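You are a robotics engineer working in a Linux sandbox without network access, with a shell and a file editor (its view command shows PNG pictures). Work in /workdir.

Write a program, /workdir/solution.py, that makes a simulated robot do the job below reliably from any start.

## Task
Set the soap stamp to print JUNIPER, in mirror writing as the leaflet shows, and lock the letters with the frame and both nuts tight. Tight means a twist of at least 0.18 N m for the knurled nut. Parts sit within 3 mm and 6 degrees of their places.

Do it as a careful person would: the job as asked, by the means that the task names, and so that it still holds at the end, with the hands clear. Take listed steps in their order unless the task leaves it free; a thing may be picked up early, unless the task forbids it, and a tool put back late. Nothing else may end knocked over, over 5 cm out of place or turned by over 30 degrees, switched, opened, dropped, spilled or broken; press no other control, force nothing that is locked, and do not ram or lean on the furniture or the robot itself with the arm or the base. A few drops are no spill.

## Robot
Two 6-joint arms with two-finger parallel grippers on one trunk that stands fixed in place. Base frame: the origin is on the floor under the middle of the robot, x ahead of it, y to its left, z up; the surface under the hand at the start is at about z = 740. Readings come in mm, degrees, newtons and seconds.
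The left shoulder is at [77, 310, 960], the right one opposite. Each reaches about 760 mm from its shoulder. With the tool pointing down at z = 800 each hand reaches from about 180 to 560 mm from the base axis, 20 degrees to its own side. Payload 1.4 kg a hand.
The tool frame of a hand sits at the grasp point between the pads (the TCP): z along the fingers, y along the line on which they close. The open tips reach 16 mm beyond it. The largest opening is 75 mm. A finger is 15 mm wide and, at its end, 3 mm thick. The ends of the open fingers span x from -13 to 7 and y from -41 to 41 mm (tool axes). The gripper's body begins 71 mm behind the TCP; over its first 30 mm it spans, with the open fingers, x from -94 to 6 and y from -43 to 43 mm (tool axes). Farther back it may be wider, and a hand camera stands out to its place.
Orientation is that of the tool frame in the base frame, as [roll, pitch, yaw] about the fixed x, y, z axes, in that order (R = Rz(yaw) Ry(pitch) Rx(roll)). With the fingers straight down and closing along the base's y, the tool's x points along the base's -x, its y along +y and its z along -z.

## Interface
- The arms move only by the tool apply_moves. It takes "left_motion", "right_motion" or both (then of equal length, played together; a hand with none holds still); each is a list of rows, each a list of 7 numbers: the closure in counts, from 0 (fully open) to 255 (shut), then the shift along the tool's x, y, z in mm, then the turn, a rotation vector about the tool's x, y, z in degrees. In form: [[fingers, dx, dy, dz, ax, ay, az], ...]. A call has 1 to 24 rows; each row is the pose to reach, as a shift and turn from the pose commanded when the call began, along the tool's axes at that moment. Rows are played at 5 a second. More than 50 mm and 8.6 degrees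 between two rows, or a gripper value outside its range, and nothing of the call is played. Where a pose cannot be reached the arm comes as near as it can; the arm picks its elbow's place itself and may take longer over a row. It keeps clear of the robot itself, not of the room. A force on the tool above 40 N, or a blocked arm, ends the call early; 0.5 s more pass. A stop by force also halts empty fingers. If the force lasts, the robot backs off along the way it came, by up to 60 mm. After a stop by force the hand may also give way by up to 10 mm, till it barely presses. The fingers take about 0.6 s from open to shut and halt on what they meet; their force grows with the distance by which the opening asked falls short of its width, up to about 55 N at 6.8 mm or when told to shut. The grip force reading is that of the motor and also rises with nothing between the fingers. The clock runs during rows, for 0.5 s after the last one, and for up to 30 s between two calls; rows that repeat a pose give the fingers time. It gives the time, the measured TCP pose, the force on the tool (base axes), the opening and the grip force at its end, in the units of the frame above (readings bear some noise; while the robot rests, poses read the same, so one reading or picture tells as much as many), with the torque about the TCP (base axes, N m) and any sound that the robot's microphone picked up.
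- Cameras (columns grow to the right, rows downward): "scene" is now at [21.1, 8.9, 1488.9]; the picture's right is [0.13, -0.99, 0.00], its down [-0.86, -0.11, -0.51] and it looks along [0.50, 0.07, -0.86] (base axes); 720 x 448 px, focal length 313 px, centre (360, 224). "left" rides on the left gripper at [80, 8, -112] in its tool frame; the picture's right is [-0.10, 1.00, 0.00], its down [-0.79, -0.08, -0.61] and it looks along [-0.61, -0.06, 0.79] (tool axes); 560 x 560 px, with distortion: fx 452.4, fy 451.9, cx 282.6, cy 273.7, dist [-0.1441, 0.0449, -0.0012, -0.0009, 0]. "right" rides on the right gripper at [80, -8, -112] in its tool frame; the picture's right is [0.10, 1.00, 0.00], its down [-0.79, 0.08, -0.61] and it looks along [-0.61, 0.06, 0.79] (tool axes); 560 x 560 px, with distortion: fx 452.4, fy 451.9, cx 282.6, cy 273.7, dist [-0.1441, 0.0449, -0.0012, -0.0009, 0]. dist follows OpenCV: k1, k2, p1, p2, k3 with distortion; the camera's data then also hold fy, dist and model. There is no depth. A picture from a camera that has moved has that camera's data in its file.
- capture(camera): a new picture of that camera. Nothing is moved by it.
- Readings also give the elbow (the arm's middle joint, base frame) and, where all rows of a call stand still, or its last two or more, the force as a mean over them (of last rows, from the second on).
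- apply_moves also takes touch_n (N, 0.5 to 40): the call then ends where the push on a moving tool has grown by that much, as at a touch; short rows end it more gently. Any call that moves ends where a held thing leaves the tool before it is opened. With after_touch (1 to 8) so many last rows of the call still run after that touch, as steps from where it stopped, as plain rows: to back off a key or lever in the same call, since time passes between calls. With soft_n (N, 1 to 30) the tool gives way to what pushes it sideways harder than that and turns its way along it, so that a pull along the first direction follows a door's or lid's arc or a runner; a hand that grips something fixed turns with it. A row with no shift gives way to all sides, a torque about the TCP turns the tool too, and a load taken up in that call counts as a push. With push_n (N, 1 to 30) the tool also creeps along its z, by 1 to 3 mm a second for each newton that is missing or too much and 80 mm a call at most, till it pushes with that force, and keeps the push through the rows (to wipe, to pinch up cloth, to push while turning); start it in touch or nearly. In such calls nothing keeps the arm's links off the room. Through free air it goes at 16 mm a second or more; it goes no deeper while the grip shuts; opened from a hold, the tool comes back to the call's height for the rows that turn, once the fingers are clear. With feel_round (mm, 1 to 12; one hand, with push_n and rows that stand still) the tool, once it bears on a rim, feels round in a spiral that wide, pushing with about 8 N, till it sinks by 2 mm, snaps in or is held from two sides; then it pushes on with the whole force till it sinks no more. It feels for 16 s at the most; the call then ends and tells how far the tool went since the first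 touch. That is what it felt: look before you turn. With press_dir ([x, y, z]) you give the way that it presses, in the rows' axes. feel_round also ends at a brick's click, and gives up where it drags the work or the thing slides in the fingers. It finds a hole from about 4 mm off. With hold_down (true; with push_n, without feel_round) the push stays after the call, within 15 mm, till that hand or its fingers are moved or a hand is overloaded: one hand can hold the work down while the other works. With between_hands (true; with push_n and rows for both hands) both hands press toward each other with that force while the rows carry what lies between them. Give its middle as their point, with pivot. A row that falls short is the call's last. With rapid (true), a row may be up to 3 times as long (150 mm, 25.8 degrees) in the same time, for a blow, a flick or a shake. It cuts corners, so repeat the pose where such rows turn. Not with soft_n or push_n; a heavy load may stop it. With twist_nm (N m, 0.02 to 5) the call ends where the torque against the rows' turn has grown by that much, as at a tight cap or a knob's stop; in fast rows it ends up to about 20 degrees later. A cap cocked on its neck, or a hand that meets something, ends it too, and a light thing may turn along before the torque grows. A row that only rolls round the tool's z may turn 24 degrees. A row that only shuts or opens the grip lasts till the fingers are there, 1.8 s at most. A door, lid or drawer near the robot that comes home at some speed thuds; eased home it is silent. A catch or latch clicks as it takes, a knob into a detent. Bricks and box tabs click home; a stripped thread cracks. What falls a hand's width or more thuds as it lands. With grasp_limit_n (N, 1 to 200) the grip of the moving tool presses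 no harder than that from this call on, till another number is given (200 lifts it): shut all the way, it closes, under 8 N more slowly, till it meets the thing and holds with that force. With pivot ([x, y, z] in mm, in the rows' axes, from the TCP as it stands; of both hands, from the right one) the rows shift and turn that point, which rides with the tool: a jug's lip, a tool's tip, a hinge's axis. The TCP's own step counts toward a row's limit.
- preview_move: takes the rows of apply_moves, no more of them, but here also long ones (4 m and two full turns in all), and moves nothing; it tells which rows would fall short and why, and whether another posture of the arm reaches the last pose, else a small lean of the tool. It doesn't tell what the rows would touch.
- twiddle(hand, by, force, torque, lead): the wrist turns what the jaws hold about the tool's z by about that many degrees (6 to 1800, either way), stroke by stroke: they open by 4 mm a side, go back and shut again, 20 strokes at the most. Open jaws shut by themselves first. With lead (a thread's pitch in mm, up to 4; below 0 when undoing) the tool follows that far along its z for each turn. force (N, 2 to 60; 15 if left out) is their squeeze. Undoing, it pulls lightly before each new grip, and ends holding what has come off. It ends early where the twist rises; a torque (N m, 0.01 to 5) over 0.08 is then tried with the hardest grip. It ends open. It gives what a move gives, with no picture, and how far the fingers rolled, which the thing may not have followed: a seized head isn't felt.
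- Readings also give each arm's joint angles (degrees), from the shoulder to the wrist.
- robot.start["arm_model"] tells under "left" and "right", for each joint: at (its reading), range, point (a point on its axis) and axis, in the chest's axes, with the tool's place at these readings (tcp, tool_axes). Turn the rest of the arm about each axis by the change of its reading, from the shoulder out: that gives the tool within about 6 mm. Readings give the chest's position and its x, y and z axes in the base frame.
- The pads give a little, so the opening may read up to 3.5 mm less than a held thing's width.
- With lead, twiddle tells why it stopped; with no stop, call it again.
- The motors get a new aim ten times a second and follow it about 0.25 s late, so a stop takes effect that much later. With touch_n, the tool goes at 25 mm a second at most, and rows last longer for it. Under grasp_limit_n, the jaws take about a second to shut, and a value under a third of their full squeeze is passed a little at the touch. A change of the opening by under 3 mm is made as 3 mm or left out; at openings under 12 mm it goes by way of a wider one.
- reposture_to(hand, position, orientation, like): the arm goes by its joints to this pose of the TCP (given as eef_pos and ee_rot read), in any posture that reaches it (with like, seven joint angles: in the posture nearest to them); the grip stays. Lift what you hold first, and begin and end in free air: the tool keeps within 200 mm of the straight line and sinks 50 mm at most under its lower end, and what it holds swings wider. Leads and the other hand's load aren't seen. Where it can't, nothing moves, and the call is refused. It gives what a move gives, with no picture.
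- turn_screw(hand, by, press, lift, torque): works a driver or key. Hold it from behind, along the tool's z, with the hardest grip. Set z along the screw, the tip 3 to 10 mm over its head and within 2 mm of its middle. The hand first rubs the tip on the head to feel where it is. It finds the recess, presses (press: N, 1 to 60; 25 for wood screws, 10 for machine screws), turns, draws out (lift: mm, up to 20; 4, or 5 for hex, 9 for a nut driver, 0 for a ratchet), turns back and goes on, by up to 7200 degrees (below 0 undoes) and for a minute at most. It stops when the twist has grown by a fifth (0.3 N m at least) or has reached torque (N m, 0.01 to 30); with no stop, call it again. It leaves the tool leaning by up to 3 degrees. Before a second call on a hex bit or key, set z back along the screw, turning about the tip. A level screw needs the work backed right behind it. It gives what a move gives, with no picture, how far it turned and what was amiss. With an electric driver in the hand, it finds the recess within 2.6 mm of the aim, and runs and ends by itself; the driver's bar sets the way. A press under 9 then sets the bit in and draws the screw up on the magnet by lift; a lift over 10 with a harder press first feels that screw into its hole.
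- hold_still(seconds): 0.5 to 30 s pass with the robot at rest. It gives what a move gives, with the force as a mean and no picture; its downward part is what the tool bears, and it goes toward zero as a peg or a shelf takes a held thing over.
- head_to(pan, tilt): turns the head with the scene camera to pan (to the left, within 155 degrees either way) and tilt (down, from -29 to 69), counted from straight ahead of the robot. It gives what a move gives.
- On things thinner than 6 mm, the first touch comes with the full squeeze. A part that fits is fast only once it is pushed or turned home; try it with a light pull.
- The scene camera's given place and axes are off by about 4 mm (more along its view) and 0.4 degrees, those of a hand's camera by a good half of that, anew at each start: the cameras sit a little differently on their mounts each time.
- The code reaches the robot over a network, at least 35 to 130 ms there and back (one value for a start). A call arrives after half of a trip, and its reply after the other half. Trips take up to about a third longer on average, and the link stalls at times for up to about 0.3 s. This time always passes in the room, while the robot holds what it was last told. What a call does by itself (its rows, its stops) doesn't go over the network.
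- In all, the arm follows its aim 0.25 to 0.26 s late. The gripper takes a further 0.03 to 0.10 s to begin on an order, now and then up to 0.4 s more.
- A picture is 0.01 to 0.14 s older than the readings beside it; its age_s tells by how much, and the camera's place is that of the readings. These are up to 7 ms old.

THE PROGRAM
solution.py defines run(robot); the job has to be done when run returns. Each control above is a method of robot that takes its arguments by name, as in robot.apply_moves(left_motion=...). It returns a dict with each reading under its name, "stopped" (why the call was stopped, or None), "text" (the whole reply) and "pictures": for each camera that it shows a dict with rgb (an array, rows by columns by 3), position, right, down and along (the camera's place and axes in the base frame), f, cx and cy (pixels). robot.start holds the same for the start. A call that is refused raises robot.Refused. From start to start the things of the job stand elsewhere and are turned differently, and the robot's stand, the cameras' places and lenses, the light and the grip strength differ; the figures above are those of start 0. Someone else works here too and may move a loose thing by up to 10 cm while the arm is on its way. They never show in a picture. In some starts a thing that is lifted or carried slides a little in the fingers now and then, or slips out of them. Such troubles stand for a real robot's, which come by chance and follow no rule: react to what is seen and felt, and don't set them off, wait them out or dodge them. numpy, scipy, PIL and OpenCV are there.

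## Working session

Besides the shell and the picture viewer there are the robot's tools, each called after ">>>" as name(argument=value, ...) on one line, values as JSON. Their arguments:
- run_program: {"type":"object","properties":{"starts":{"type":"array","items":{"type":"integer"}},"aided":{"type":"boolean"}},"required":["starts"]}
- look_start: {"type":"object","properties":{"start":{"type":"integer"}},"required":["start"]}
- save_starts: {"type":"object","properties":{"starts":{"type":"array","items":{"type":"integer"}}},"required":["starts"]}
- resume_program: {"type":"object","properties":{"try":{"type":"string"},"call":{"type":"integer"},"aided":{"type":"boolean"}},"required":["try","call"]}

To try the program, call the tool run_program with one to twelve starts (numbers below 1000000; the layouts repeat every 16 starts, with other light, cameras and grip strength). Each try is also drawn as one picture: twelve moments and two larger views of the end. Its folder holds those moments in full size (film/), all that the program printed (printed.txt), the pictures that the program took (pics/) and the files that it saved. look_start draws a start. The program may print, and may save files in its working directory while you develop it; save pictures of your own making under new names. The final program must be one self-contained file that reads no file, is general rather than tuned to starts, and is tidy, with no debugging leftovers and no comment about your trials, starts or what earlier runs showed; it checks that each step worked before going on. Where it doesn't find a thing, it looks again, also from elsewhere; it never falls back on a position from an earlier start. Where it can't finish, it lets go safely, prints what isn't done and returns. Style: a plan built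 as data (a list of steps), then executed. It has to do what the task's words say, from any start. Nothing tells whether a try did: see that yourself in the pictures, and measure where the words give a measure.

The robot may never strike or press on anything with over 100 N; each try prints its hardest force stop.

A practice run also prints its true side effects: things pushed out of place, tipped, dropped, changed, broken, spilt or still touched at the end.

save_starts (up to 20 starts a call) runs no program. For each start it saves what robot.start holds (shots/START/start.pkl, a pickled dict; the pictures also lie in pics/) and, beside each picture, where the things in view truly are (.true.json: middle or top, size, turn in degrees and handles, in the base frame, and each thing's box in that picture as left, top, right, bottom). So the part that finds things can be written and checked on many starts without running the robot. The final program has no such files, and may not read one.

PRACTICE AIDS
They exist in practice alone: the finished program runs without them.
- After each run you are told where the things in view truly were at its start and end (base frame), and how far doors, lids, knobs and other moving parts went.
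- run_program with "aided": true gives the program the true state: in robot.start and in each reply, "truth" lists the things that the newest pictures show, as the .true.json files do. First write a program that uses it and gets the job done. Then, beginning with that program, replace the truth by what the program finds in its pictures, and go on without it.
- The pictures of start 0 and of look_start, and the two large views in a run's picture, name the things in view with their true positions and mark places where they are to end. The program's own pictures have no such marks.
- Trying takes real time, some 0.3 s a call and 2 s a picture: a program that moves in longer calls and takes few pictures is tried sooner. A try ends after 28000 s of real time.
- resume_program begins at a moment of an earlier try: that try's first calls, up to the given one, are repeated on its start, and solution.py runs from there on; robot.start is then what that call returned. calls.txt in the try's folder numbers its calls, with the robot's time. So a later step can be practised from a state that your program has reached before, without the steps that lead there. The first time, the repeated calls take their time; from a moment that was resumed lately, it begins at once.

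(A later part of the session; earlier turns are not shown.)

```bash
cd /workdir && grep -n "nearer_holder\|def \|^class \|^PLAN" solution.py | cut -c1-140 | sed -n 1,220p
```

```text
29:def pose(rotation=np.eye(3), place=(0, 0, 0)):
36:def shift(x=0.0, y=0.0, z=0.0):
40:def turn(axis, degrees):
50:def twist(x):
55:def untwist(T):
59:def origin(T):
63:def act(T, points):
71:def about(point, T):
75:def unit(v):
79:def tilt_of(T):
83:def nearest(poses, T):
88:def swing(a, b):
93:def pairs(first, second):
98:def grid(*axes):
114:def shoulder(side):
118:def tool_pose(side, q, stretch=(0, 0)):
128:def jacobian(side, q, point):
134:def joint_angles(side, T):
154:class Shape:
157:    def __init__(self, spacing, middle):
163:    def line(self, a, b):
169:    def loop(self, corners):
173:    def rectangle(self, x, y0, y1, z):
176:    def cage(self, x, y, z0, z1):
182:    def ring(self, x, z, radius):
188:    def box(self, x0, x1, y0, y1, z0, z1):
192:    def walls(self, x, y, inner_x, inner_y, z0, z1):
196:    def paint(self, colour, points, area):
202:    def corners(self):
207:    def distance(self, points):
214:    def hides(self, points, eyes):
220:        def slab(axis, low, high):
224:        def tube(x, radius):
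230:        def crossed(spans):
243:    def outline(self, eyes):
267:def board_shape():
279:def holder_shape(framed):
299:def frame_shape():
310:def letter_shape():
334:def nut_shape():
367:def ink_points(char):
369:    def traced(strokes, size):
397:def finger_sections(width, side):
403:def hand_points(*widths):
424:def ramp(x, low, high):
428:def blur(image, sigma):
432:def sample(image, pixels):
438:class View:
444:    def __init__(self, picture, subject=None):
482:    def pixels(self, points):
486:    def project(self, points):
489:    def on_level(self, pixel, z):
493:    def shows(self, points):
496:    def covered(self, free, points, grow=2):
502:    def pieces(self, points, extents):
508:    def edge_offsets(self, free, pixels, normals, width, patches=()):
537:    def patches(self, shape, seen):
541:def grain_votes(view, which, pixels, normals, weights):
547:def paint_votes(view, shape, seen):
566:def search(view, free, shape, seen, reach, keep=1, anchor=None):
600:def fit(view, free, shape, place, mean, spread, widths, hint=None):
635:class Match:
644:def judge(view, free, shape, T):
666:def refine(view, free, shape, T, spreads, axes=np.eye(4)):
675:def ink_evidence(view, free, T, plays, lowest):
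704:def read_letter(view, free, T):
708:def glyph_offset(view, T, char):
718:def fingertips(width):
727:class Calibration:
741:    def __init__(self):
749:    def drift(self, errors):
753:    def offsets(self, side, q, errors=None):
760:    def lean(self, side, errors):
763:    def arm_pose(self, side, q, errors=None):
768:    def rough_angles(self, side, T):
772:    def angles(self, side, T):
784:    def strain(self, side, T):
792:    def mount(self, side, errors):
795:    def camera_pose(self, camera, stated, errors=None):
801:    def landmark(self, shape, values=None):
808:    def set_landmark(self, shape, T):
812:    def loosen(self, shape, mm, degrees):
816:    def doubt(self, share):
820:    def fade(self, index, share):
827:    def travelled(self, side, angles):
831:    def accept(self, index, mean, spread):
837:    def see_fingers(self, view, side, width):
840:        def place(x):
853:    def see_landmark(self, view, free, camera, stated, shape):
859:        def place(x):
883:    def see_landmarks(self, view, free, camera, stated, shapes):
900:def sphere(step):
915:class Thing:
925:    def centre(self):
928:    def moved_to(self, T):
933:def convincing(shape, match):
943:class World:
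946:    def __init__(self):
951:    def board(self):
955:    def holder(self):
959:    def framed(self):
963:    def all(self, shape):
967:    def riding_along(self):
974:    def forget(self, thing):
977:    def loose(self, shape):
981:    def block(self, char):
987:        def assigned():
1005:    def in_work_area(self, points):
1009:    def levels_under(self, point):
1011:        def over(T, half, margin):
1018:    def clearance(self, points, ignored=None, enough=12):
1032:    def unhidden(view, things, sought=None):
1040:    def find_large(self, view, shape, colour, level):
1058:    def find_frame(self, view):
1065:    def lowered(view, shape, T, level):
1071:    def fits(self, view, free, shape, centre, reach, attitudes, spreads):
1080:    def sight(self, view, free, shape, centre, reach):
1082:        def best(matches):
1096:    def interest(self, view, shape):
1106:    def detect(self, view, shape, known):
1127:    def revisit(self, view, thing):
1152:    def notice(self, view, held=None):
1167:def alike(shape, A, B, mm, degrees):
1174:def squared(shape, T, direction):
1181:def clamped(shape, held):
1188:def sight_frame(view, free, T):
1190:    def best(guesses, spreads):
1203:def sight_in_hand(view, shape, tool, held):
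1205:    def fitted(T):
1208:    def merit(match):
1222:def hide_gripper(view, tool, width):
1232:class Setback(Exception):
1245:class Arm:
1251:    def __init__(self, robot, side, calibration):
1258:    def q(self):
1262:    def tool(self):
1265:    def angles(self, T):
1274:    def read(self, reply):
1284:    def update_load(self):
1288:    def reposture(self, q):
1296:    def send(self, moves, **options):
1306:    def play(self, aims):
1326:    def effort(self, force):
1332:    def follow(self, path, force=(0, 0, 0)):
1341:    def press(self, force=(0, 0, 0), rows=3):
1346:    def line(self, poses, step):
1355:    def glide(self, goal, step=2.5, force=(0, 0, 0)):
1358:    def carry(self, goal, step=2.5, force=(0, 0, 0)):
1362:    def shove(self, goal, forces):
1370:    def set_fingers(self, width, grip=FULL_GRIP):
1379:def blindness(tools):
1384:class Grasps:
1392:    def __init__(self, shape, families):
1418:class Move:
1426:def twins(shape, T):
1431:class Planner:
1437:    def __init__(self, world):
1441:    def blame_last_grasp(self):
1448:    def free_spots(self, thing):
1460:    def stopovers(self, thing):
1472:    def posture_costs(self, shape, poses):
1485:    def crowding(self, thing, tools, width, least=1.2):
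1491:    def grasp_costs(self, thing, poses):
1498:    def first_move(self, thing, goals=None):
1513:        def move(onward):
1564:    def placing_costs(self, arm, poses):
1572:    def resting_pose(self, arm, wanted):
1588:    def in_the_way(self, holder):
1593:    def nearer_holder(self):
1608:    def easiest_seats(self, frame, level):
1610:        def cost(seats):
1615:    def costs_around(self, point, width, thing=None):
1622:    def stud_grasp(self, point):
1630:    def stroke(self, nut):
1644:    def way(self, arm, goal):
1651:    def direct_way(self, arm, start, goal):
1673:    def viewpoints(self, side, targets, distance):
1691:class Lookout:
1694:    def __init__(self, robot):
1700:    def go(self, arm, q):
1707:    def park(self, arm):
1711:    def turn_head(self):
1714:    def overview(self):
1736:    def place_picture(self, picture, side, q, width):
1752:    def look(self, arm):
1766:    def look_at(self, points, weights, distance, sides=SIDES, liking=None):
1788:    def review(self, shot):
1793:    def survey(self):
1815:    def search(self, find, name):
1829:    def examine(self, thing):
1830:        def shows_faces(cameras):
1837:    def identified(self, char):
1852:def above(tool, height):
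1857:class Handler(Lookout):
1860:    def hover(self, arm, grasp, width, height=25):
1867:    def pick(self, thing, move):
1889:    def release(arm, width, height=25):
1894:    def look_at_load(self, arm):
1904:    def bring_to(self, arm, goal):
1908:    def set_down(self, arm, wanted):
1925:    def put_aside(self, thing):
1931:    def line_up(self, arm, goals, offset):
1943:    def deliver(self, find, goals, offset, insert):
1967:    def dip(arm, goal, top, depth):
1982:    def let_go(self):
1999:    def recover(self):
2011:    def withdraw(self):
2017:def expect_holder(view):
2029:def letter_pose(index, gap=0.0, lean=1, inset=POCKET_HALF[1] - 12, height=0.0, roll=0.0):
2038:class Job(Handler):
2041:    def __init__(self, robot):
2045:    def on_holder(self, thing):
2048:    def along_holder(self, *vector):
2051:    def look_at_holder(self):
2053:        def aslant(cameras):
2060:    def bring_holder_near(self):
2064:            self.holder_goal = self.planner.nearer_holder()
2079:    def pull_stud(self, point, way):
2090:    def set_letters(self, count):
2104:    def gap_before(self, index, letter):
```

```bash
cd /workdir && sed -n 1,60p solution.py
```

```text
"""Sets the soap stamp to JUNIPER and locks it with the frame and both nuts.

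The parts are found by fitting their shapes to the pictures. The board and the holder also serve as landmarks, which
tell how far each arm is off its readings. PLAN, at the end of the file, lists the steps, and run carries them out.

Lengths are in mm and angles in degrees. A pose is a 4 x 4 matrix, in the base frame unless its name says otherwise.
"""
import contextlib
import functools
import itertools
import math
from dataclasses import dataclass, field

import cv2
import numpy as np
from numpy.lib.stride_tricks import sliding_window_view
from numpy.linalg import inv, norm
from scipy import sparse
from scipy.optimize import linear_sum_assignment
from scipy.spatial import ConvexHull
from scipy.spatial.transform import Rotation

WORD = 'JUNIPER'
TABLE_Z = 740.0


# ---------------------------------------------------------------------------------------------------- geometry

def pose(rotation=np.eye(3), place=(0, 0, 0)):
    rotation, place = np.asarray(rotation, float), np.asarray(place, float)
    T = np.zeros(np.broadcast_shapes(rotation.shape[:-2], place.shape[:-1]) + (4, 4))
    T[..., :3, :3], T[..., :3, 3], T[..., 3, 3] = rotation, place, 1
    return T


def shift(x=0.0, y=0.0, z=0.0):
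    return pose(place=np.stack(np.broadcast_arrays(x, y, z), -1))


def turn(axis, degrees):
    i, j = {'x': (1, 2), 'y': (2, 0), 'z': (0, 1)}[axis]
    angle = np.radians(degrees)
    T = np.zeros(np.shape(angle) + (4, 4)) + np.eye(4)
    T[..., i, i] = T[..., j, j] = np.cos(angle)
    T[..., j, i] = np.sin(angle)
    T[..., i, j] = -T[..., j, i]
    return T


def twist(x):
    """The pose with shift x[:3] and rotation vector x[3:]."""
    return pose(cv2.Rodrigues(np.radians(np.asarray(x[3:], float)))[0], x[:3])


def untwist(T):
    return np.r_[T[:3, 3], Rotation.from_matrix(T[:3, :3]).as_rotvec(degrees=True)]


def origin(T):
    return T[..., :3, 3]
```

```bash
cd /workdir && sed -n 1560,1690p solution.py
```

```text
                    fine = self.crowding(thing, poses[n] @ grasps.tools[row, columns], grasps.widths[row])
                    costs[n, :, row][:, columns] += fine
                    checked[n, row] = True

    def placing_costs(self, arm, poses):
        """What it costs to bring the held thing to each of these poses, as it now sits in the fingers."""
        tools = poses @ inv(arm.held)
        costs = self.calibration.strain(arm.side, tools)
        usable = np.isfinite(costs)
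        costs[usable] += self.crowding(arm.load, tools[usable], round(arm.width), .2)
        return costs

    def resting_pose(self, arm, wanted):
        """The pose most like the wanted one in which the held thing can be let go."""
        shape = arm.load.shape
        rests = np.concatenate(self.stopovers(arm.load))
        drops, tilts = grid([0, 4, 10], np.arange(-90, 91, 5)).T
        poses = rests[:, None] @ inv(arm.held) @ about(act(arm.held, shape.middle), turn('y', tilts)) @ arm.held
        poses = shift(z=TABLE_Z + BOARD_TOP + drops - act(poses, shape.corners())[..., 2].min(2)) @ poses
        costs = (2 * drops + (tilts / 12) ** 2 + 10 * norm((poses - wanted)[..., :3, :3], axis=(2, 3))
                 + norm(origin(poses - wanted), axis=2) / 50).ravel()
        poses = poses.reshape(-1, 4, 4)
        for some in np.array_split(np.argsort(costs), 80):
            totals = costs[some] + self.placing_costs(arm, poses[some])
            if np.isfinite(totals.min()):
                return poses[some[totals.argmin()]]
        raise Setback('there is no place to set it down')

    def in_the_way(self, holder):
        """The things on the table that the holder would run into on its way to this pose."""
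        return [thing for thing in self.world.things if act(inv(self.world.board), thing.centre)[1] > BOARD_HALF[1] - 10
                and (abs(act(inv(holder), thing.centre)[:2]) < HOLDER_HALF + 21).all()]

    def nearer_holder(self):
        """The holder's pose, as little as can be toward the robot, in which the whole row is within easy reach."""
        world, grasps, options = self.world, GRASPS[LETTER], []
        beside_row = ((act(grasps.tools, (6, 0, 16))[..., 0] < 4) & (grasps.tools[..., 0, 0] > .5)
                      & (grasps.widths == 18)[:, None])
        ends = pairs(shift([-37, 37], 0, POCKET_FLOOR), turn('x', [0, -4.5, 4.5]))
        for way, yaw in grid(np.linspace(0, 42, 7), [0, -3, 3, -6, 6, -10, 10, -15, 15, -20, 20]):
            if abs(yaw) <= way / 2:
                T = shift(-way) @ world.holder @ turn('z', yaw)
                costs = self.posture_costs(LETTER, T @ ends)[..., beside_row].min((1, 2)).reshape(2, 3) + (0, 8, 8)
                nudge = max(0, BOARD_HALF[1] + 2 - act(inv(world.board) @ T, HOLDER.corners())[:, 1].min())
                trouble = .6 + way / 60 + abs(yaw) / 40 + nudge / 10 + .5 * len(self.in_the_way(T)) if way else 0
                options.append((min(40, costs.min(1).max()) + trouble, T))
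        return min(options, key=lambda option: option[0])[1]

    def easiest_seats(self, frame, level):
        """Both ways round for the frame on the holder: level, or a little aslant if that spares the arm a stretch."""
        def cost(seats):
            return self.grasp_costs(frame, self.world.holder @ shift(z=2) @ seats).min() + tilt_of(seats[0]) ** 2 / 6

        return min((twins(FRAME, level @ turn('x', roll)) for roll in (0, -2, 2, -4, 4)), key=cost)

    def costs_around(self, point, width, thing=None):
        """Tool poses that pinch something round at this point, by tilt and clockwise heading, and their cost by arm."""
        tools = (shift(*point) @ turn('z', np.arange(360, -360, -Grasps.STEP))
                 @ turn('y', np.arange(-6, 7) * Grasps.STEP)[:, None] @ DOWN @ shift(*-PINCH))
        costs = self.crowding(thing, tools, width, 2) + 1 + tools[..., 2, 2]
        return tools, {side: costs + self.calibration.strain(side, tools) for side in SIDES}

    def stud_grasp(self, point):
        """An arm and the tool's pose to take a stud at this point."""
        tools, costs = self.costs_around(point, 12)
        side = min(SIDES, key=lambda side: costs[side].min())
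        if np.isinf(costs[side].min()):
            raise Setback('the holder is out of reach')
        return side, tools.reshape(-1, 4, 4)[costs[side].argmin()]

    def stroke(self, nut):
        """An arm, and the tool's poses relative to the nut's foot, for a long and easy clockwise turn of a nut."""
        seat = np.r_[origin(nut.pose)[:2], TABLE_Z + FRAME_TOP]
        tools, costs = self.costs_around(seat + (0, 0, 16.5), 2 * NUT_RADIUS, nut)
        options = []
        for side, count in itertools.product(SIDES, (7, 13, 19, 25)):
            gains = sliding_window_view(4 - costs[side] - (180 - tilt_of(tools)) / 30, count, 1).sum(2)
            tilt, first = np.unravel_index(gains.argmax(), gains.shape)
            options.append((gains.max(), side, shift(*-seat) @ tools[tilt, first:first + count]))
        gain, side, grasps = max(options, key=lambda option: option[0])
        if np.isinf(gain):
            raise Setback('the nut is out of reach')
        return side, grasps

    def way(self, arm, goal):
        """Joint angles of a low but clear way to the goal angles, if need be by way of a posture high up."""
        with contextlib.suppress(Setback):
            return self.direct_way(arm, arm.q, goal)
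        high = np.r_[(arm.q[0] + goal[0]) / 2, PARKED[1:5], (arm.q[5] + goal[5]) / 2]
        return self.direct_way(arm, arm.q, high) + self.direct_way(arm, high, goal)

    def direct_way(self, arm, start, goal):
        points, load = hand_points(round(arm.width)), arm.load
        if load:
            points = np.vstack([points, act(arm.held, load.shape.edges[:, :3])])
        ends = [self.calibration.arm_pose(arm.side, q) for q in (start, goal)]
        for level in TABLE_Z + np.array([65, 80, 100, 130, 170, 220]):
            raised = [shift(z=max(0, level - T[2, 3])) @ T for T in ends]
            a, b = (arm.angles(T) for T in raised)
            count = 3 + int(max(norm(origin(raised[0] - raised[1])) / 10, abs(a - b).max() / 2.3))
            swung = np.array([tool_pose(arm.side, q) for q in np.linspace(a, b, count)])
            detour = np.linspace(origin(swung[0]), origin(swung[-1]), count) - origin(swung)
            low, high = np.min([JOINT_LOW + 5, a, b], 0) - .5, np.max([JOINT_HIGH - 5, a, b], 0) + .5
            for straightened in [(1, 1, 1), (0, 0, 1), (0, 0, 0)]:
                path = joint_angles(arm.side, pose(place=detour * straightened) @ swung)
                if ((path > low) & (path < high)).all():
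                    tools = np.array([self.calibration.arm_pose(arm.side, q) for q in path])
                    gaps = self.world.clearance(act(tools, points), load)
                    if gaps.min() > (9 if level < TABLE_Z + 100 else min(9, gaps[0] - 1, gaps[-1] - 1)):
                        return (arm.line([ends[0], raised[0]], 12) + list(path[::-3][::-1])
                                + arm.line([raised[1], ends[1]], 10))
        raise Setback('there is no clear way')

    def viewpoints(self, side, targets, distance):
        """Reachable tool poses from which the hand camera sees one of the targets above its fingers."""
        attitudes = pairs(pairs(turn('z', np.arange(0, 360, 22.5)), turn('x', [-20, 0, 20])),
                          turn('y', [-25, -10, 5, 20, 35]) @ DOWN)
        spot = origin(CAMERA_MOUNT[side]) + distance * unit(np.array([-.38, 0, 1]))
        tools = pairs(pose(place=targets), attitudes) @ shift(*-spot)
        q = self.calibration.rough_angles(side, tools)
        keep = (self.calibration.strain(side, tools) < 1.5) & (q[:, 2] > JOINT_LOW[2] + 10)
        keep[keep] = self.world.clearance(act(tools[keep], hand_points(FULL_WIDTH)[::5]), enough=22) > 20
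        return tools[keep], q[keep]


# ----------------------------------------------------------------------------------------------------- looking

WITHIN_REACH = grid([370, 710], [-400, 400], [TABLE_Z])
WORK_AREA = grid(np.arange(-260, 261, 20), np.arange(-100, 141, 20), [15])
```

```bash
cd /workdir && sed -n 1850,2377p solution.py
```

```text
def above(tool, height):
    """The tool's pose when it is drawn up by that much within the plane of its pads."""
    return shift(*height * unit((0, 0, 1) - tool[:3, 1] * tool[2, 1])) @ tool


class Handler(Lookout):
    """Picks things up, turns them over and sets them down."""

    def hover(self, arm, grasp, width, height=25):
        """Brings the opened fingers over a grasp and looks."""
        self.go(arm, arm.angles(above(grasp, height + 20)))
        arm.set_fingers(width + FINGER_ROOM)
        arm.glide(above(grasp, height), 5)
        return self.look(arm)

    def pick(self, thing, move):
        """Gives the arm with the thing lifted, or None if the thing was not where it had been seen."""
        arm, planned = self.arms[move.side], thing.pose
        height = max(22, TABLE_Z + 42 - act(planned @ move.grasp, PINCH)[2])
        self.world.notice(self.hover(arm, planned @ move.grasp, move.width, height))
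        grasp = thing.pose @ move.grasp
        if (not thing.missed and alike(thing.shape, thing.pose, planned, 12, 12)
                and np.isfinite(self.planner.crowding(thing, grasp[None], move.width, .2)[0])):
            arm.follow(arm.line([arm.tool, above(grasp, height - 5), grasp], 2.5))
            arm.set_fingers(0)
            if move.width - 4 < arm.width < move.width + 1.5:
                arm.load, arm.held, thing.base = thing, clamped(thing.shape, inv(arm.tool) @ thing.pose), BOARD
                arm.glide(shift(z=height + 5) @ arm.tool, 6)
                return arm
            self.release(arm, max(move.width, arm.width))
            self.world.forget(thing)
        self.planner.blame_last_grasp()
        self.examine(thing)
        thing.missed = False
        return None

    @staticmethod
    def release(arm, width, height=25):
        arm.set_fingers(width + FINGER_ROOM)
        arm.load = None
        arm.glide(above(arm.tool, height), 5)

    def look_at_load(self, arm):
        """Finds how the held thing now sits in the fingers; False if it cannot be made out."""
        if arm.width < 6:
            raise Setback('the part has slipped out of the fingers')
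        match = sight_in_hand(self.look(arm), arm.load.shape, arm.tool, arm.held)
        if match.edges > .4:
            arm.held = inv(arm.tool) @ match.pose
            arm.update_load()
        return match.edges > .4

    def bring_to(self, arm, goal):
        self.go(arm, arm.angles(goal @ inv(arm.held)))
        return self.look_at_load(arm)

    def set_down(self, arm, wanted):
        thing, lift = arm.load, shift(z=35)
        if thing.shape is FRAME:
            rests = twins(FRAME, self.world.board @ RAILS)
            rest = rests[self.planner.placing_costs(arm, rests).argmin()]
            self.bring_to(arm, lift @ rest)
        else:
            self.bring_to(arm, lift @ self.planner.resting_pose(arm, wanted))
            self.world.notice(self.view, thing)
            rest = self.planner.resting_pose(arm, wanted)
            if not alike(thing.shape, lift @ rest, thing.pose, 15, 25):
                self.bring_to(arm, lift @ rest)
        arm.follow(arm.line([arm.tool] + [shift(z=z) @ rest @ inv(arm.held) for z in (30, -.7)], 3))
        self.release(arm, arm.width)
        thing.pose, thing.score, thing.missed = squared(thing.shape, rest, (0, 0, 1)), 0, True
        self.world.notice(self.look(arm))

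    def put_aside(self, thing):
        move = self.planner.first_move(thing)
        arm = self.pick(thing, move) if move else self.examine(thing)
        if arm:
            self.set_down(arm, thing.pose)

    def line_up(self, arm, goals, offset):
        """Brings the held thing near one of the goals; gives its index if the thing can be taken on to there."""
        goals = self.world.holder @ goals
        costs = (np.minimum(20, self.planner.placing_costs(arm, goals))
                 + self.planner.placing_costs(arm, shift(*offset) @ goals) / 2)
        choice, before = costs.argmin(), self.world.holder
        if np.isfinite(costs[choice]) and self.bring_to(arm, shift(*offset) @ goals[choice]):
            expect_holder(self.view)
            if np.isfinite(self.planner.placing_costs(arm, self.world.holder @ inv(before) @ goals[[choice]])[0]):
                return choice
        return None

    def deliver(self, find, goals, offset, insert):
        """Takes the thing that `find` gives, regrasping as needed, to one of the goal poses in the holder's frame.

        The thing is looked at `offset` from the goal. From there `insert`, given the arm and the goal's index, either
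        puts it in place or lifts it clear again, and tells which. Gives the arm, which still holds the thing.
        """
        for _ in range(12):
            thing = find()
            move = self.planner.first_move(thing, self.world.holder @ goals)
            arm = self.pick(thing, move) if move else self.examine(thing)
            if arm and move.stopover is not None:
                self.set_down(arm, move.stopover)
            elif arm:
                for _ in range(5):
                    choice = self.line_up(arm, goals, offset)
                    if choice is None:
                        break
                    if insert(arm, choice):
                        return arm
                self.planner.blame_last_grasp()
                self.set_down(arm, thing.pose)
        raise Setback('the part does not get to its place')

    @staticmethod
    def dip(arm, goal, top, depth):
        """Lowers the held thing from `top` above a pose toward `depth` below it; True once it has passed that pose.

        Where it lands on a rim, it is lifted and lowered again, aimed off by what it missed, and then round about.
        """
        aside = np.zeros(3)
        for probe in PROBES:
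            arm.follow(arm.line([arm.tool] + [shift(*aside + probe + (0, 0, z)) @ goal @ inv(arm.held)
                                              for z in (top, -depth)], 1.5))
            miss = origin(arm.load.pose - goal)
            if miss[2] < 0:
                return True
            aside = np.clip(aside - .6 * (miss - probe) * (1, 1, 0), -3, 3)
        return False

    def let_go(self):
        """Leaves both hands empty and over the work. What has slipped out is forgotten, and so will be sought."""
        for arm in self.arms.values():
            if arm.closure == 255:
                arm.read(self.robot.hold_still(seconds=1))
                if arm.load and arm.width < 6:
                    self.world.forget(arm.load)
                    arm.load = None
                if arm.load:
                    arm.glide(shift(z=max(0, TABLE_Z + 65 - arm.load.centre[2])) @ arm.tool, 3)
                    self.set_down(arm, arm.load.pose)
                    continue
                arm.set_fingers(arm.width + FINGER_ROOM)
            arm.load = None
            if arm.tool[2, 3] < TABLE_Z + 80:
                arm.glide(shift(z=TABLE_Z + 85 - arm.tool[2, 3]) @ arm.tool, 5)

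    def recover(self):
        """After a setback: empties the hands, then looks at the whole table and closely at where it happened."""
        self.planner.blame_last_grasp()
        spot = min((act(arm.tool, PINCH) for arm in self.arms.values()), key=lambda point: point[2])
        self.let_go()
        self.turn_head()
        self.overview()
        if self.shots and self.world.in_work_area(spot):
            points = grid(spot[0] + np.arange(-40, 41, 20), spot[1] + np.arange(-40, 41, 20), [TABLE_Z + 15])
            for distance in (300, 230):
                self.world.notice(self.look_at(points, np.ones(len(points)), distance))

    def withdraw(self):
        self.let_go()
        for arm in self.arms.values():
            self.park(arm)


def expect_holder(view):
    if all(match.edges < .35 for shape, match in view.landmarks.items() if shape is not BOARD):
        raise Setback('the holder is not where it was')


# --------------------------------------------------------------------------------------------------------- job

LETTER_WIDTH, ENTRY_ROLL = 12.0, 9.0
SPIN_GRIP, TIGHTENING_STEP = 8, 2.5
TIGHT = .46  # the reading of the twist includes the wrist's friction, hence the margin over 0.18 N m


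def letter_pose(index, gap=0.0, lean=1, inset=POCKET_HALF[1] - 12, height=0.0, roll=0.0):
    """A letter's pose in the holder's frame: `gap` from the row so far, and leaning toward one long wall of the pocket.

    The low edge of its foot is `inset` from that wall and `height` over the floor.
    """
    return (shift(POCKET_HALF[0] - (index + .5) * LETTER_WIDTH - gap, lean * (inset - POCKET_HALF[1]),
                  POCKET_FLOOR + height) @ turn('x', lean * roll) @ shift(y=lean * 12))


class Job(Handler):
    """The steps of the job. Each one checks its result, and may be called again after a setback."""

    def __init__(self, robot):
        super().__init__(robot)
        self.row, self.nuts, self.holder_goal = [], {}, None

    def on_holder(self, thing):
        return inv(self.world.holder) @ thing.pose

    def along_holder(self, *vector):
        return self.world.holder[:3, :3] @ vector

    def look_at_holder(self):
        """Looks from across the row and a little aslant, so that heights show."""
        def aslant(cameras):
            toward = unit(act(inv(self.world.holder), cameras) - (0, 0, STUD_TOP))
            return np.exp(-(toward[:, 0] ** 2 + (abs(toward[:, 1]) - .45) ** 2) / .06)

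        points = act(self.world.holder, grid(np.linspace(-60, 60, 9), [0], [STUD_TOP]))
        return self.look_at(points, np.ones(len(points)), 215, liking=aslant)

    def bring_holder_near(self):
        """Draws the holder nearer by its studs, one at a time, if the pocket is out of easy reach."""
        studs = grid([-STUD_X, STUD_X], [0], [32])
        if self.holder_goal is None:
            self.holder_goal = self.planner.nearer_holder()
        for moves in range(16):
            here = act(self.world.holder, studs)
            ways = (here - act(self.holder_goal, studs))[:, 0]
            if ways.max() < 3:
                if moves:
                    self.survey()
                return
            in_the_way = self.planner.in_the_way(self.holder_goal)
            if in_the_way:
                self.put_aside(in_the_way[0])
            else:
                self.pull_stud(here[ways.argmax()], min(ways.max(), np.ptp(ways) + 16, 32))
        raise Setback('the holder does not come nearer')

    def pull_stud(self, point, way):
        side, grasp = self.planner.stud_grasp(point)
        arm, grasp = self.arms[side], inv(self.world.holder) @ grasp
        expect_holder(self.hover(arm, self.world.holder @ grasp, 12))
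        arm.glide(self.world.holder @ grasp)
        arm.set_fingers(0)
        arm.shove(shift(-way) @ arm.tool, np.arange(3, 19, 1.5))
        arm.press()
        self.release(arm, 12)
        self.overview()

    def set_letters(self, count):
        """Makes the first so many letters of the word stand in the pocket, with nothing else on the holder."""
        for _ in range(3 * len(WORD)):
            strays = [thing for thing in self.world.things if thing.base is BOARD
                      and (abs(act(self.on_holder(thing), thing.shape.middle)[:2]) < HOLDER_HALF).all()]
            if strays:
                self.put_aside(min(strays, key=lambda thing: origin(self.on_holder(thing)) @ (1, 0, -5)))
                self.world.notice(self.look_at_holder())
            elif len(self.row) < count:
                self.add_letter(len(self.row))
            else:
                return
        raise Setback('the letters do not stay in the pocket')

    def gap_before(self, index, letter):
        return (letter_pose(index) - self.on_holder(letter))[0, 3]

    def add_letter(self, index):
        char = WORD[index]
        ways = list(itertools.product((1, -1), turn('z', [0, 180] if char in REVERSIBLE else [0])))
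        goals = np.array([letter_pose(index, .3, lean, .5, 0, ENTRY_ROLL / 2) @ facing for lean, facing in ways])
        slack = self.gap_before(index - 1, self.row[-1]) if self.row else 0
        arm = self.deliver(lambda: self.identified(char), shift(-slack) @ goals, (-26, 0, 36),
                           lambda arm, choice: self.slip_in(arm, index, slack, *ways[choice]))
        letter = arm.load
        self.release(arm, arm.width)
        letter.base, letter.pose = HOLDER, self.world.holder @ letter_pose(index, self.gap_before(index, letter))
        self.row.append(letter)
        self.look(arm)
        self.proofread(max(0, index - 1))

    def slip_in(self, arm, index, slack, lean, facing):
        """Dips one edge of the foot into the pocket, stands the letter up along that wall and closes up the row.

        `slack` is the sum of the gaps in the row so far. The last letter has to close them before it goes in.
        """
        def at(gap, inset, height, roll):
            return self.world.holder @ letter_pose(index, gap, lean, inset, height, roll) @ facing @ inv(arm.held)

        def seated():
            return act(self.on_holder(letter), grid([0], [-12, 12], [0]))[:, 2].max() < POCKET_FLOOR + 3.5

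        def close_up(weight, *stance):
            for force in (1, 2, 3.5, 5):
                before = self.gap_before(index, letter)
                arm.glide(at(-1, *stance), 1.5, self.along_holder(force, 0, -weight))
                arm.press((0, 0, -weight), rows=2)
                after = self.gap_before(index, letter)
                if after < .8 or after < 2 and before - after < .3:
                    break

        letter, last = arm.load, index == len(WORD) - 1
        mark, clear = glyph_offset(self.view, letter.pose, WORD[index])
        roll = 1 if self.calibration.strain(arm.side, at(0, .3, 0, 1)) < 2.5 else ENTRY_ROLL / 2
        arm.follow(arm.line([arm.tool] + [at(slack + 5, 3, z, ENTRY_ROLL) for z in (30, 9)], 3))
        self.look(arm)
        if last and slack > .7:
            close_up(0, 3, 8, ENTRY_ROLL)
        gap = 1.2 if last else slack + 4.5
        if self.dip(arm, at(gap, 3, 3, ENTRY_ROLL) @ arm.held, 5, 4.5):
            arm.press(self.along_holder(0, -2 * lean, -1.5))
            arm.glide(at(gap, .3, 0, roll), 2, self.along_holder(0, -lean, -2.5))
            arm.press((0, 0, -1.2), rows=2)
        if seated():
            if not last:
                close_up(1.2, .6, .3, roll)
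            arm.press((0, 0, -2.2), rows=2)
            slid = norm(glyph_offset(self.look(arm), letter.pose, WORD[index])[0] - mark)
            if seated() and not (clear and slid > 1.3):
                return True
        arm.glide(shift(*self.along_holder(-3, 0, 30)) @ arm.tool, 3)
        return False

    def proofread(self, first=0):
        """Reads the row in the latest view, or in further ones. From a letter that is amiss on, it counts as loose."""
        def reads(index):
            (x, y), clear = glyph_offset(self.view, self.world.holder @ letter_pose(index, 3), WORD[index])
            if clear and x < 5 and abs(y) < 1.8:
                self.row[index].pose = self.world.holder @ letter_pose(index, max(0, 3 - x))
                return True
            return False

        unread = range(first, len(self.row))
        for looks_left in (3, 2, 1, 0):
            unread = [index for index in unread if not reads(index)]
            if not unread:
                return
            if looks_left:
                self.look_at_holder()
        expect_holder(self.view)
        for letter in self.row[unread[0]:]:
            letter.base, letter.score = BOARD, 0
        del self.row[unread[0]:]
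        raise Setback(f'letter {WORD[unread[0]]} is not in its place')

    def put_on_frame(self):
        def find():
            return self.search(lambda: self.world.all(FRAME), 'the frame')[0]

        def lower(arm, choice):
            arm.carry(self.world.holder @ shift(z=28) @ seats[choice])
            self.look_at_load(arm)
            seat = self.world.holder @ seats[choice]
            if self.dip(arm, shift(z=18) @ seat, 8, 4) and self.dip(arm, shift(z=11) @ seat, 7, 4):
                arm.carry(shift(z=-2) @ seat, 1.5)
                self.look_at_load(arm)
                if alike(FRAME, arm.load.pose, self.world.holder @ seats[choice], 3.5, 4):
                    return True
            arm.carry(shift(z=32) @ seat, 2)
            return False

        self.set_letters(len(WORD))
        self.look_at_holder()
        self.proofread()
        level = shift(.4, 0, FRAME_SEAT)
        seats = self.planner.easiest_seats(find(), level)
        arm = self.deliver(find, shift(z=2) @ seats, (-36, 0, 42), lower)
        frame = arm.load
        self.release(arm, arm.width, 35)
        view = self.look(arm)
        seat = self.world.holder @ level
        match = sight_frame(view, view.free, seat)
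        if not (convincing(FRAME, match) and alike(FRAME, match.pose, seat, 3, 3)):
            raise Setback('the frame does not lie on the holder')
        frame.base, frame.pose = HOLDER, seat
        self.look(arm)

    def start_nut(self, end):
        """Puts a nut over the stud at one end, down to where the thread begins."""
        goals = twins(NUT, shift(end * STUD_X, 0, THREAD_START))

        def lower(arm, choice):
            arm.carry(self.world.holder @ shift(z=22) @ goals[choice])
            self.look_at_load(arm)
            if self.dip(arm, self.world.holder @ shift(z=3.5) @ goals[choice], 7.5, 5.5):
                arm.press((0, 0, -4))
                self.look_at_load(arm)
                if alike(NUT, self.on_holder(arm.load), goals[choice], 4, 12):
                    arm.press()
                    return True
            arm.glide(shift(z=18) @ arm.tool)
            return False

        arm = self.deliver(lambda: self.search(lambda: self.world.loose(NUT), 'a nut')[0], goals, (0, 0, 32), lower)
        nut = arm.load
        self.release(arm, arm.width)
        nut.base, nut.pose = HOLDER, self.world.holder @ goals[0]
        self.look(arm)
        if not abs(self.nut_offset(nut)) < 3:
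            self.world.forget(nut)
            raise Setback('the nut is not on its stud')
        self.nuts[end] = nut

    def nut_offset(self, nut):
        """How much higher on its stud a nut is seen than it is thought to be; if that is much, by several views."""
        offsets = []
        while True:
            match = max((refine(self.view, self.view.free, NUT, shift(z=z) @ nut.pose, [.3, .3, 1.5, .5, .5, 1])
                         for z in np.arange(-2, 7, 2)), key=lambda m: m.score)
            offsets.append((match.pose - nut.pose)[2, 3] if convincing(NUT, match) else np.inf)
            if abs(offsets[-1]) < 1.5 or len(offsets) == 3:
                return min(offsets, key=abs)
            self.look_at_holder()

    def over_nut(self, nut):
        """Brings open fingers round a nut. Gives the arm, its angles by the nut's turn, and the longest turn."""
        side, grasps = self.planner.stroke(nut)
        arm = self.arms[side]

        def turned(degrees):
            return arm.angles(shift(*origin(nut.pose)) @ turn('z', -degrees) @ grasps[0])

        expect_holder(self.hover(arm, shift(*origin(nut.pose)) @ grasps[0], 2 * NUT_RADIUS))
        arm.glide(shift(*origin(nut.pose)) @ grasps[0])
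        return arm, turned, (len(grasps) - 1) * Grasps.STEP

    @staticmethod
    def grip_nut(arm, grip):
        arm.set_fingers(0, grip)
        if abs(arm.width - 2 * NUT_RADIUS) > 4:
            raise Setback('the fingers missed the nut')

    def run_down(self, end):
        """Spins a nut till it all but touches the frame, which would tip if one nut were home long before the other."""
        nut = self.nuts[end]
        arm, turned, span = self.over_nut(nut)
        while (left := (self.on_holder(nut)[2, 3] - FRAME_TOP - .08) / THREAD_PITCH * 360) > 5:
            arc = np.linspace(0, min(left, span), 2 + int(min(left, span) / 8))
            self.grip_nut(arm, SPIN_GRIP)
            nut.pose = shift(z=-arc[-1] / 360 * THREAD_PITCH) @ nut.pose
            arm.follow([turned(angle) for angle in arc[1:]], (0, 0, -1.5))
            arm.press(rows=1)
            arm.set_fingers(2 * NUT_RADIUS + FINGER_ROOM)
            if left > span + 5:
                arm.follow([turned(angle) for angle in arc[-2::-1]])
        self.release(arm, 2 * NUT_RADIUS)
        self.expect_unturned(arm, 1)
        self.expect_down(nut)

    def expect_down(self, nut):
        offset = self.nut_offset(nut)
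        if offset > 1.5:
            nut.pose = shift(z=offset - 1 if np.isfinite(offset) else 0) @ nut.pose
            raise Setback('the nut is not down on the frame')

    def tighten(self, end, twist_nm):
        """Turns a nut on, a little at a time, till it keeps resisting with that twist."""
        arm, turned, span = self.over_nut(self.nuts[end])
        self.expect_unturned(arm, 1)
        for _ in range(int(540 / span)):
            self.grip_nut(arm, FULL_GRIP)
            twists, strained = [0, 0], 0
            for angle in np.arange(TIGHTENING_STEP, span, TIGHTENING_STEP):
                arm.follow([turned(angle)], (0, 0, -1.5))
                twists.append(arm.moment[2])
                if np.mean(twists[-3:]) >= twist_nm or min(twists[-2:]) > 1.3 * TIGHT:
                    arm.press()
                    self.release(arm, 2 * NUT_RADIUS)
                    self.expect_unturned(arm, 2)
                    return
                strained += twists[-1] > .65 * TIGHT
                if strained == 7:
                    self.expect_unturned(arm, 6)
                    strained = 0
            arm.press()
            arm.set_fingers(2 * NUT_RADIUS + FINGER_ROOM)
            arm.follow([turned(angle) for angle in np.arange(span, -1, -Grasps.STEP)])
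        raise Setback('the nut does not get tight')

    def expect_unturned(self, arm, degrees):
        """Looks at the holder, which may have turned along by about so many degrees."""
        self.calibration.loosen(HOLDER, degrees, degrees)
        expect_holder(self.look(arm))
        if not alike(HOLDER, self.world.holder, self.holder_goal, 120, 15):
            raise Setback('the holder turns along with the nut')

    def inspect(self):
        """A last look at the word, the frame and the nuts."""
        self.look_at_holder()
        for nut in self.nuts.values():
            self.expect_down(nut)
        self.proofread()


# -------------------------------------------------------------------------------------------------------- plan

ATTEMPTS = 6
PLAN = [('look over the table', Job.survey),
        ('have the holder within reach', Job.bring_holder_near),
        *[(f'set letter {char}', Job.set_letters, count) for count, char in enumerate(WORD, 1)],
        ('put the frame over the letters', Job.put_on_frame),
        ('start the first nut', Job.start_nut, -1),
        ('run the first nut down', Job.run_down, -1),
        ('start the second nut', Job.start_nut, 1),
        ('run the second nut down', Job.run_down, 1),
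        ('make the second nut snug', Job.tighten, 1, TIGHT / 2),
        ('tighten the first nut', Job.tighten, -1, TIGHT),
        ('tighten the second nut', Job.tighten, 1, TIGHT),
        ('try the first nut once more', Job.tighten, -1, TIGHT),
        ('inspect the stamp', Job.inspect)]
LAST_STEP = ('let go and take the hands away', Job.withdraw)  # done however far the plan gets


def carry_out(job, title, action, *arguments):
    """Does one step of the plan, with a fresh look after each setback or failed fit; tells whether it is done."""
    for attempt in range(ATTEMPTS):
        try:
            if attempt:
                job.recover()
            action(job, *arguments)
        except (Setback, ValueError, job.robot.Refused) as setback:
            print(f'{title}: {setback}')
        else:
            job.planner.fines.clear()
            return True
    return False


def run(robot):
    job, undone = Job(robot), list(PLAN)
    while undone and carry_out(job, *undone[0]):
        del undone[0]
    if not carry_out(job, *LAST_STEP):
        undone.append(LAST_STEP)
    if undone:
        print('Not done: ' + '; '.join(title for title, *_ in undone))
    else:
        print(f'The stamp is set to {WORD} and locked.')
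```

```bash
cd /workdir && ls runs/034_start70009 runs/035_start809 | head -40; cat dev/last.py; grep -n "holder" runs/035_start809/log.txt | head -20 | cut -c1-200; cat dev/full.py | head -60
```

```text
runs/034_start70009:
calls.txt
film
film.png
pics
printed.txt
solution.py

runs/035_start809:
calls.txt
film
film.png
log.txt
pics
printed.txt
s0005.pkl
s0007.pkl
s0009.pkl
s0012.pkl
s0015.pkl
s0017.pkl
s0019.pkl
s0021.pkl
s0027.pkl
s0042.pkl
s0057.pkl
s0073.pkl
s0089.pkl
s0091.pkl
s0093.pkl
s0096.pkl
s0101.pkl
s0104.pkl
s0106.pkl
s0108.pkl
s0113.pkl
s0118.pkl
s0122.pkl
s0127.pkl
s0133.pkl
import glob,cv2,sys,numpy as np
ims=[]
for r in sorted(glob.glob(f'/workdir/runs/{sys.argv[1]}_*')):
    f=sorted([x for x in glob.glob(r+'/pics/*.png') if 'scene' not in x],key=lambda x:int(x.split('/')[-1].split('_')[0]))[-1]
    im=cv2.resize(cv2.imread(f)[:470],None,fx=.75,fy=.75,interpolation=cv2.INTER_AREA); cv2.putText(im,r.split('start')[1],(4,18),0,.6,(0,255,255),2); ims.append(im)
while len(ims)%4: ims.append(ims[0]*0)
cv2.imwrite('/workdir/tmp/m.png',np.vstack([np.hstack(ims[k:k+4]) for k in range(0,len(ims),4)]))
162:[327 803s]   holder look [597.2  60.2 -84.8] [('type hol', [595.0, 60.0, 760.0], -85.0, 0), ('type boa', [501.0, 39.0, 747.0], -89.0, 0)]
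186:[376 923s]   holder look [597.6  60.2 -84.9] [('type hol', [595.0, 60.0, 760.0], -85.0, 0), ('type boa', [501.0, 39.0, 747.0], -89.0, 0)]
249:[798 1789s]   holder look [592.6  57.4 -88.6] [('type hol', [591.0, 59.0, 760.0], -88.0, 0), ('type boa', [501.0, 39.0, 747.0], -89.0, 0)]
PLAN[:]=[(t,getattr(Job,a.__name__),*r) for t,a,*r in PLAN]
_run=run
def run(robot):
    if 160<=int(os.getcwd().split('start')[-1].split('_')[0])<320:
        del PLAN[2:9]; Job.set_letters.__defaults__; _sl=Job.set_letters; Job.set_letters=lambda j,n:_sl(j,0)
    try: _run(Spy(robot))
    except Exception: log('CRASH',traceback.format_exc()[-900:])
    log('END cpu %.0f'%time.process_time())
```

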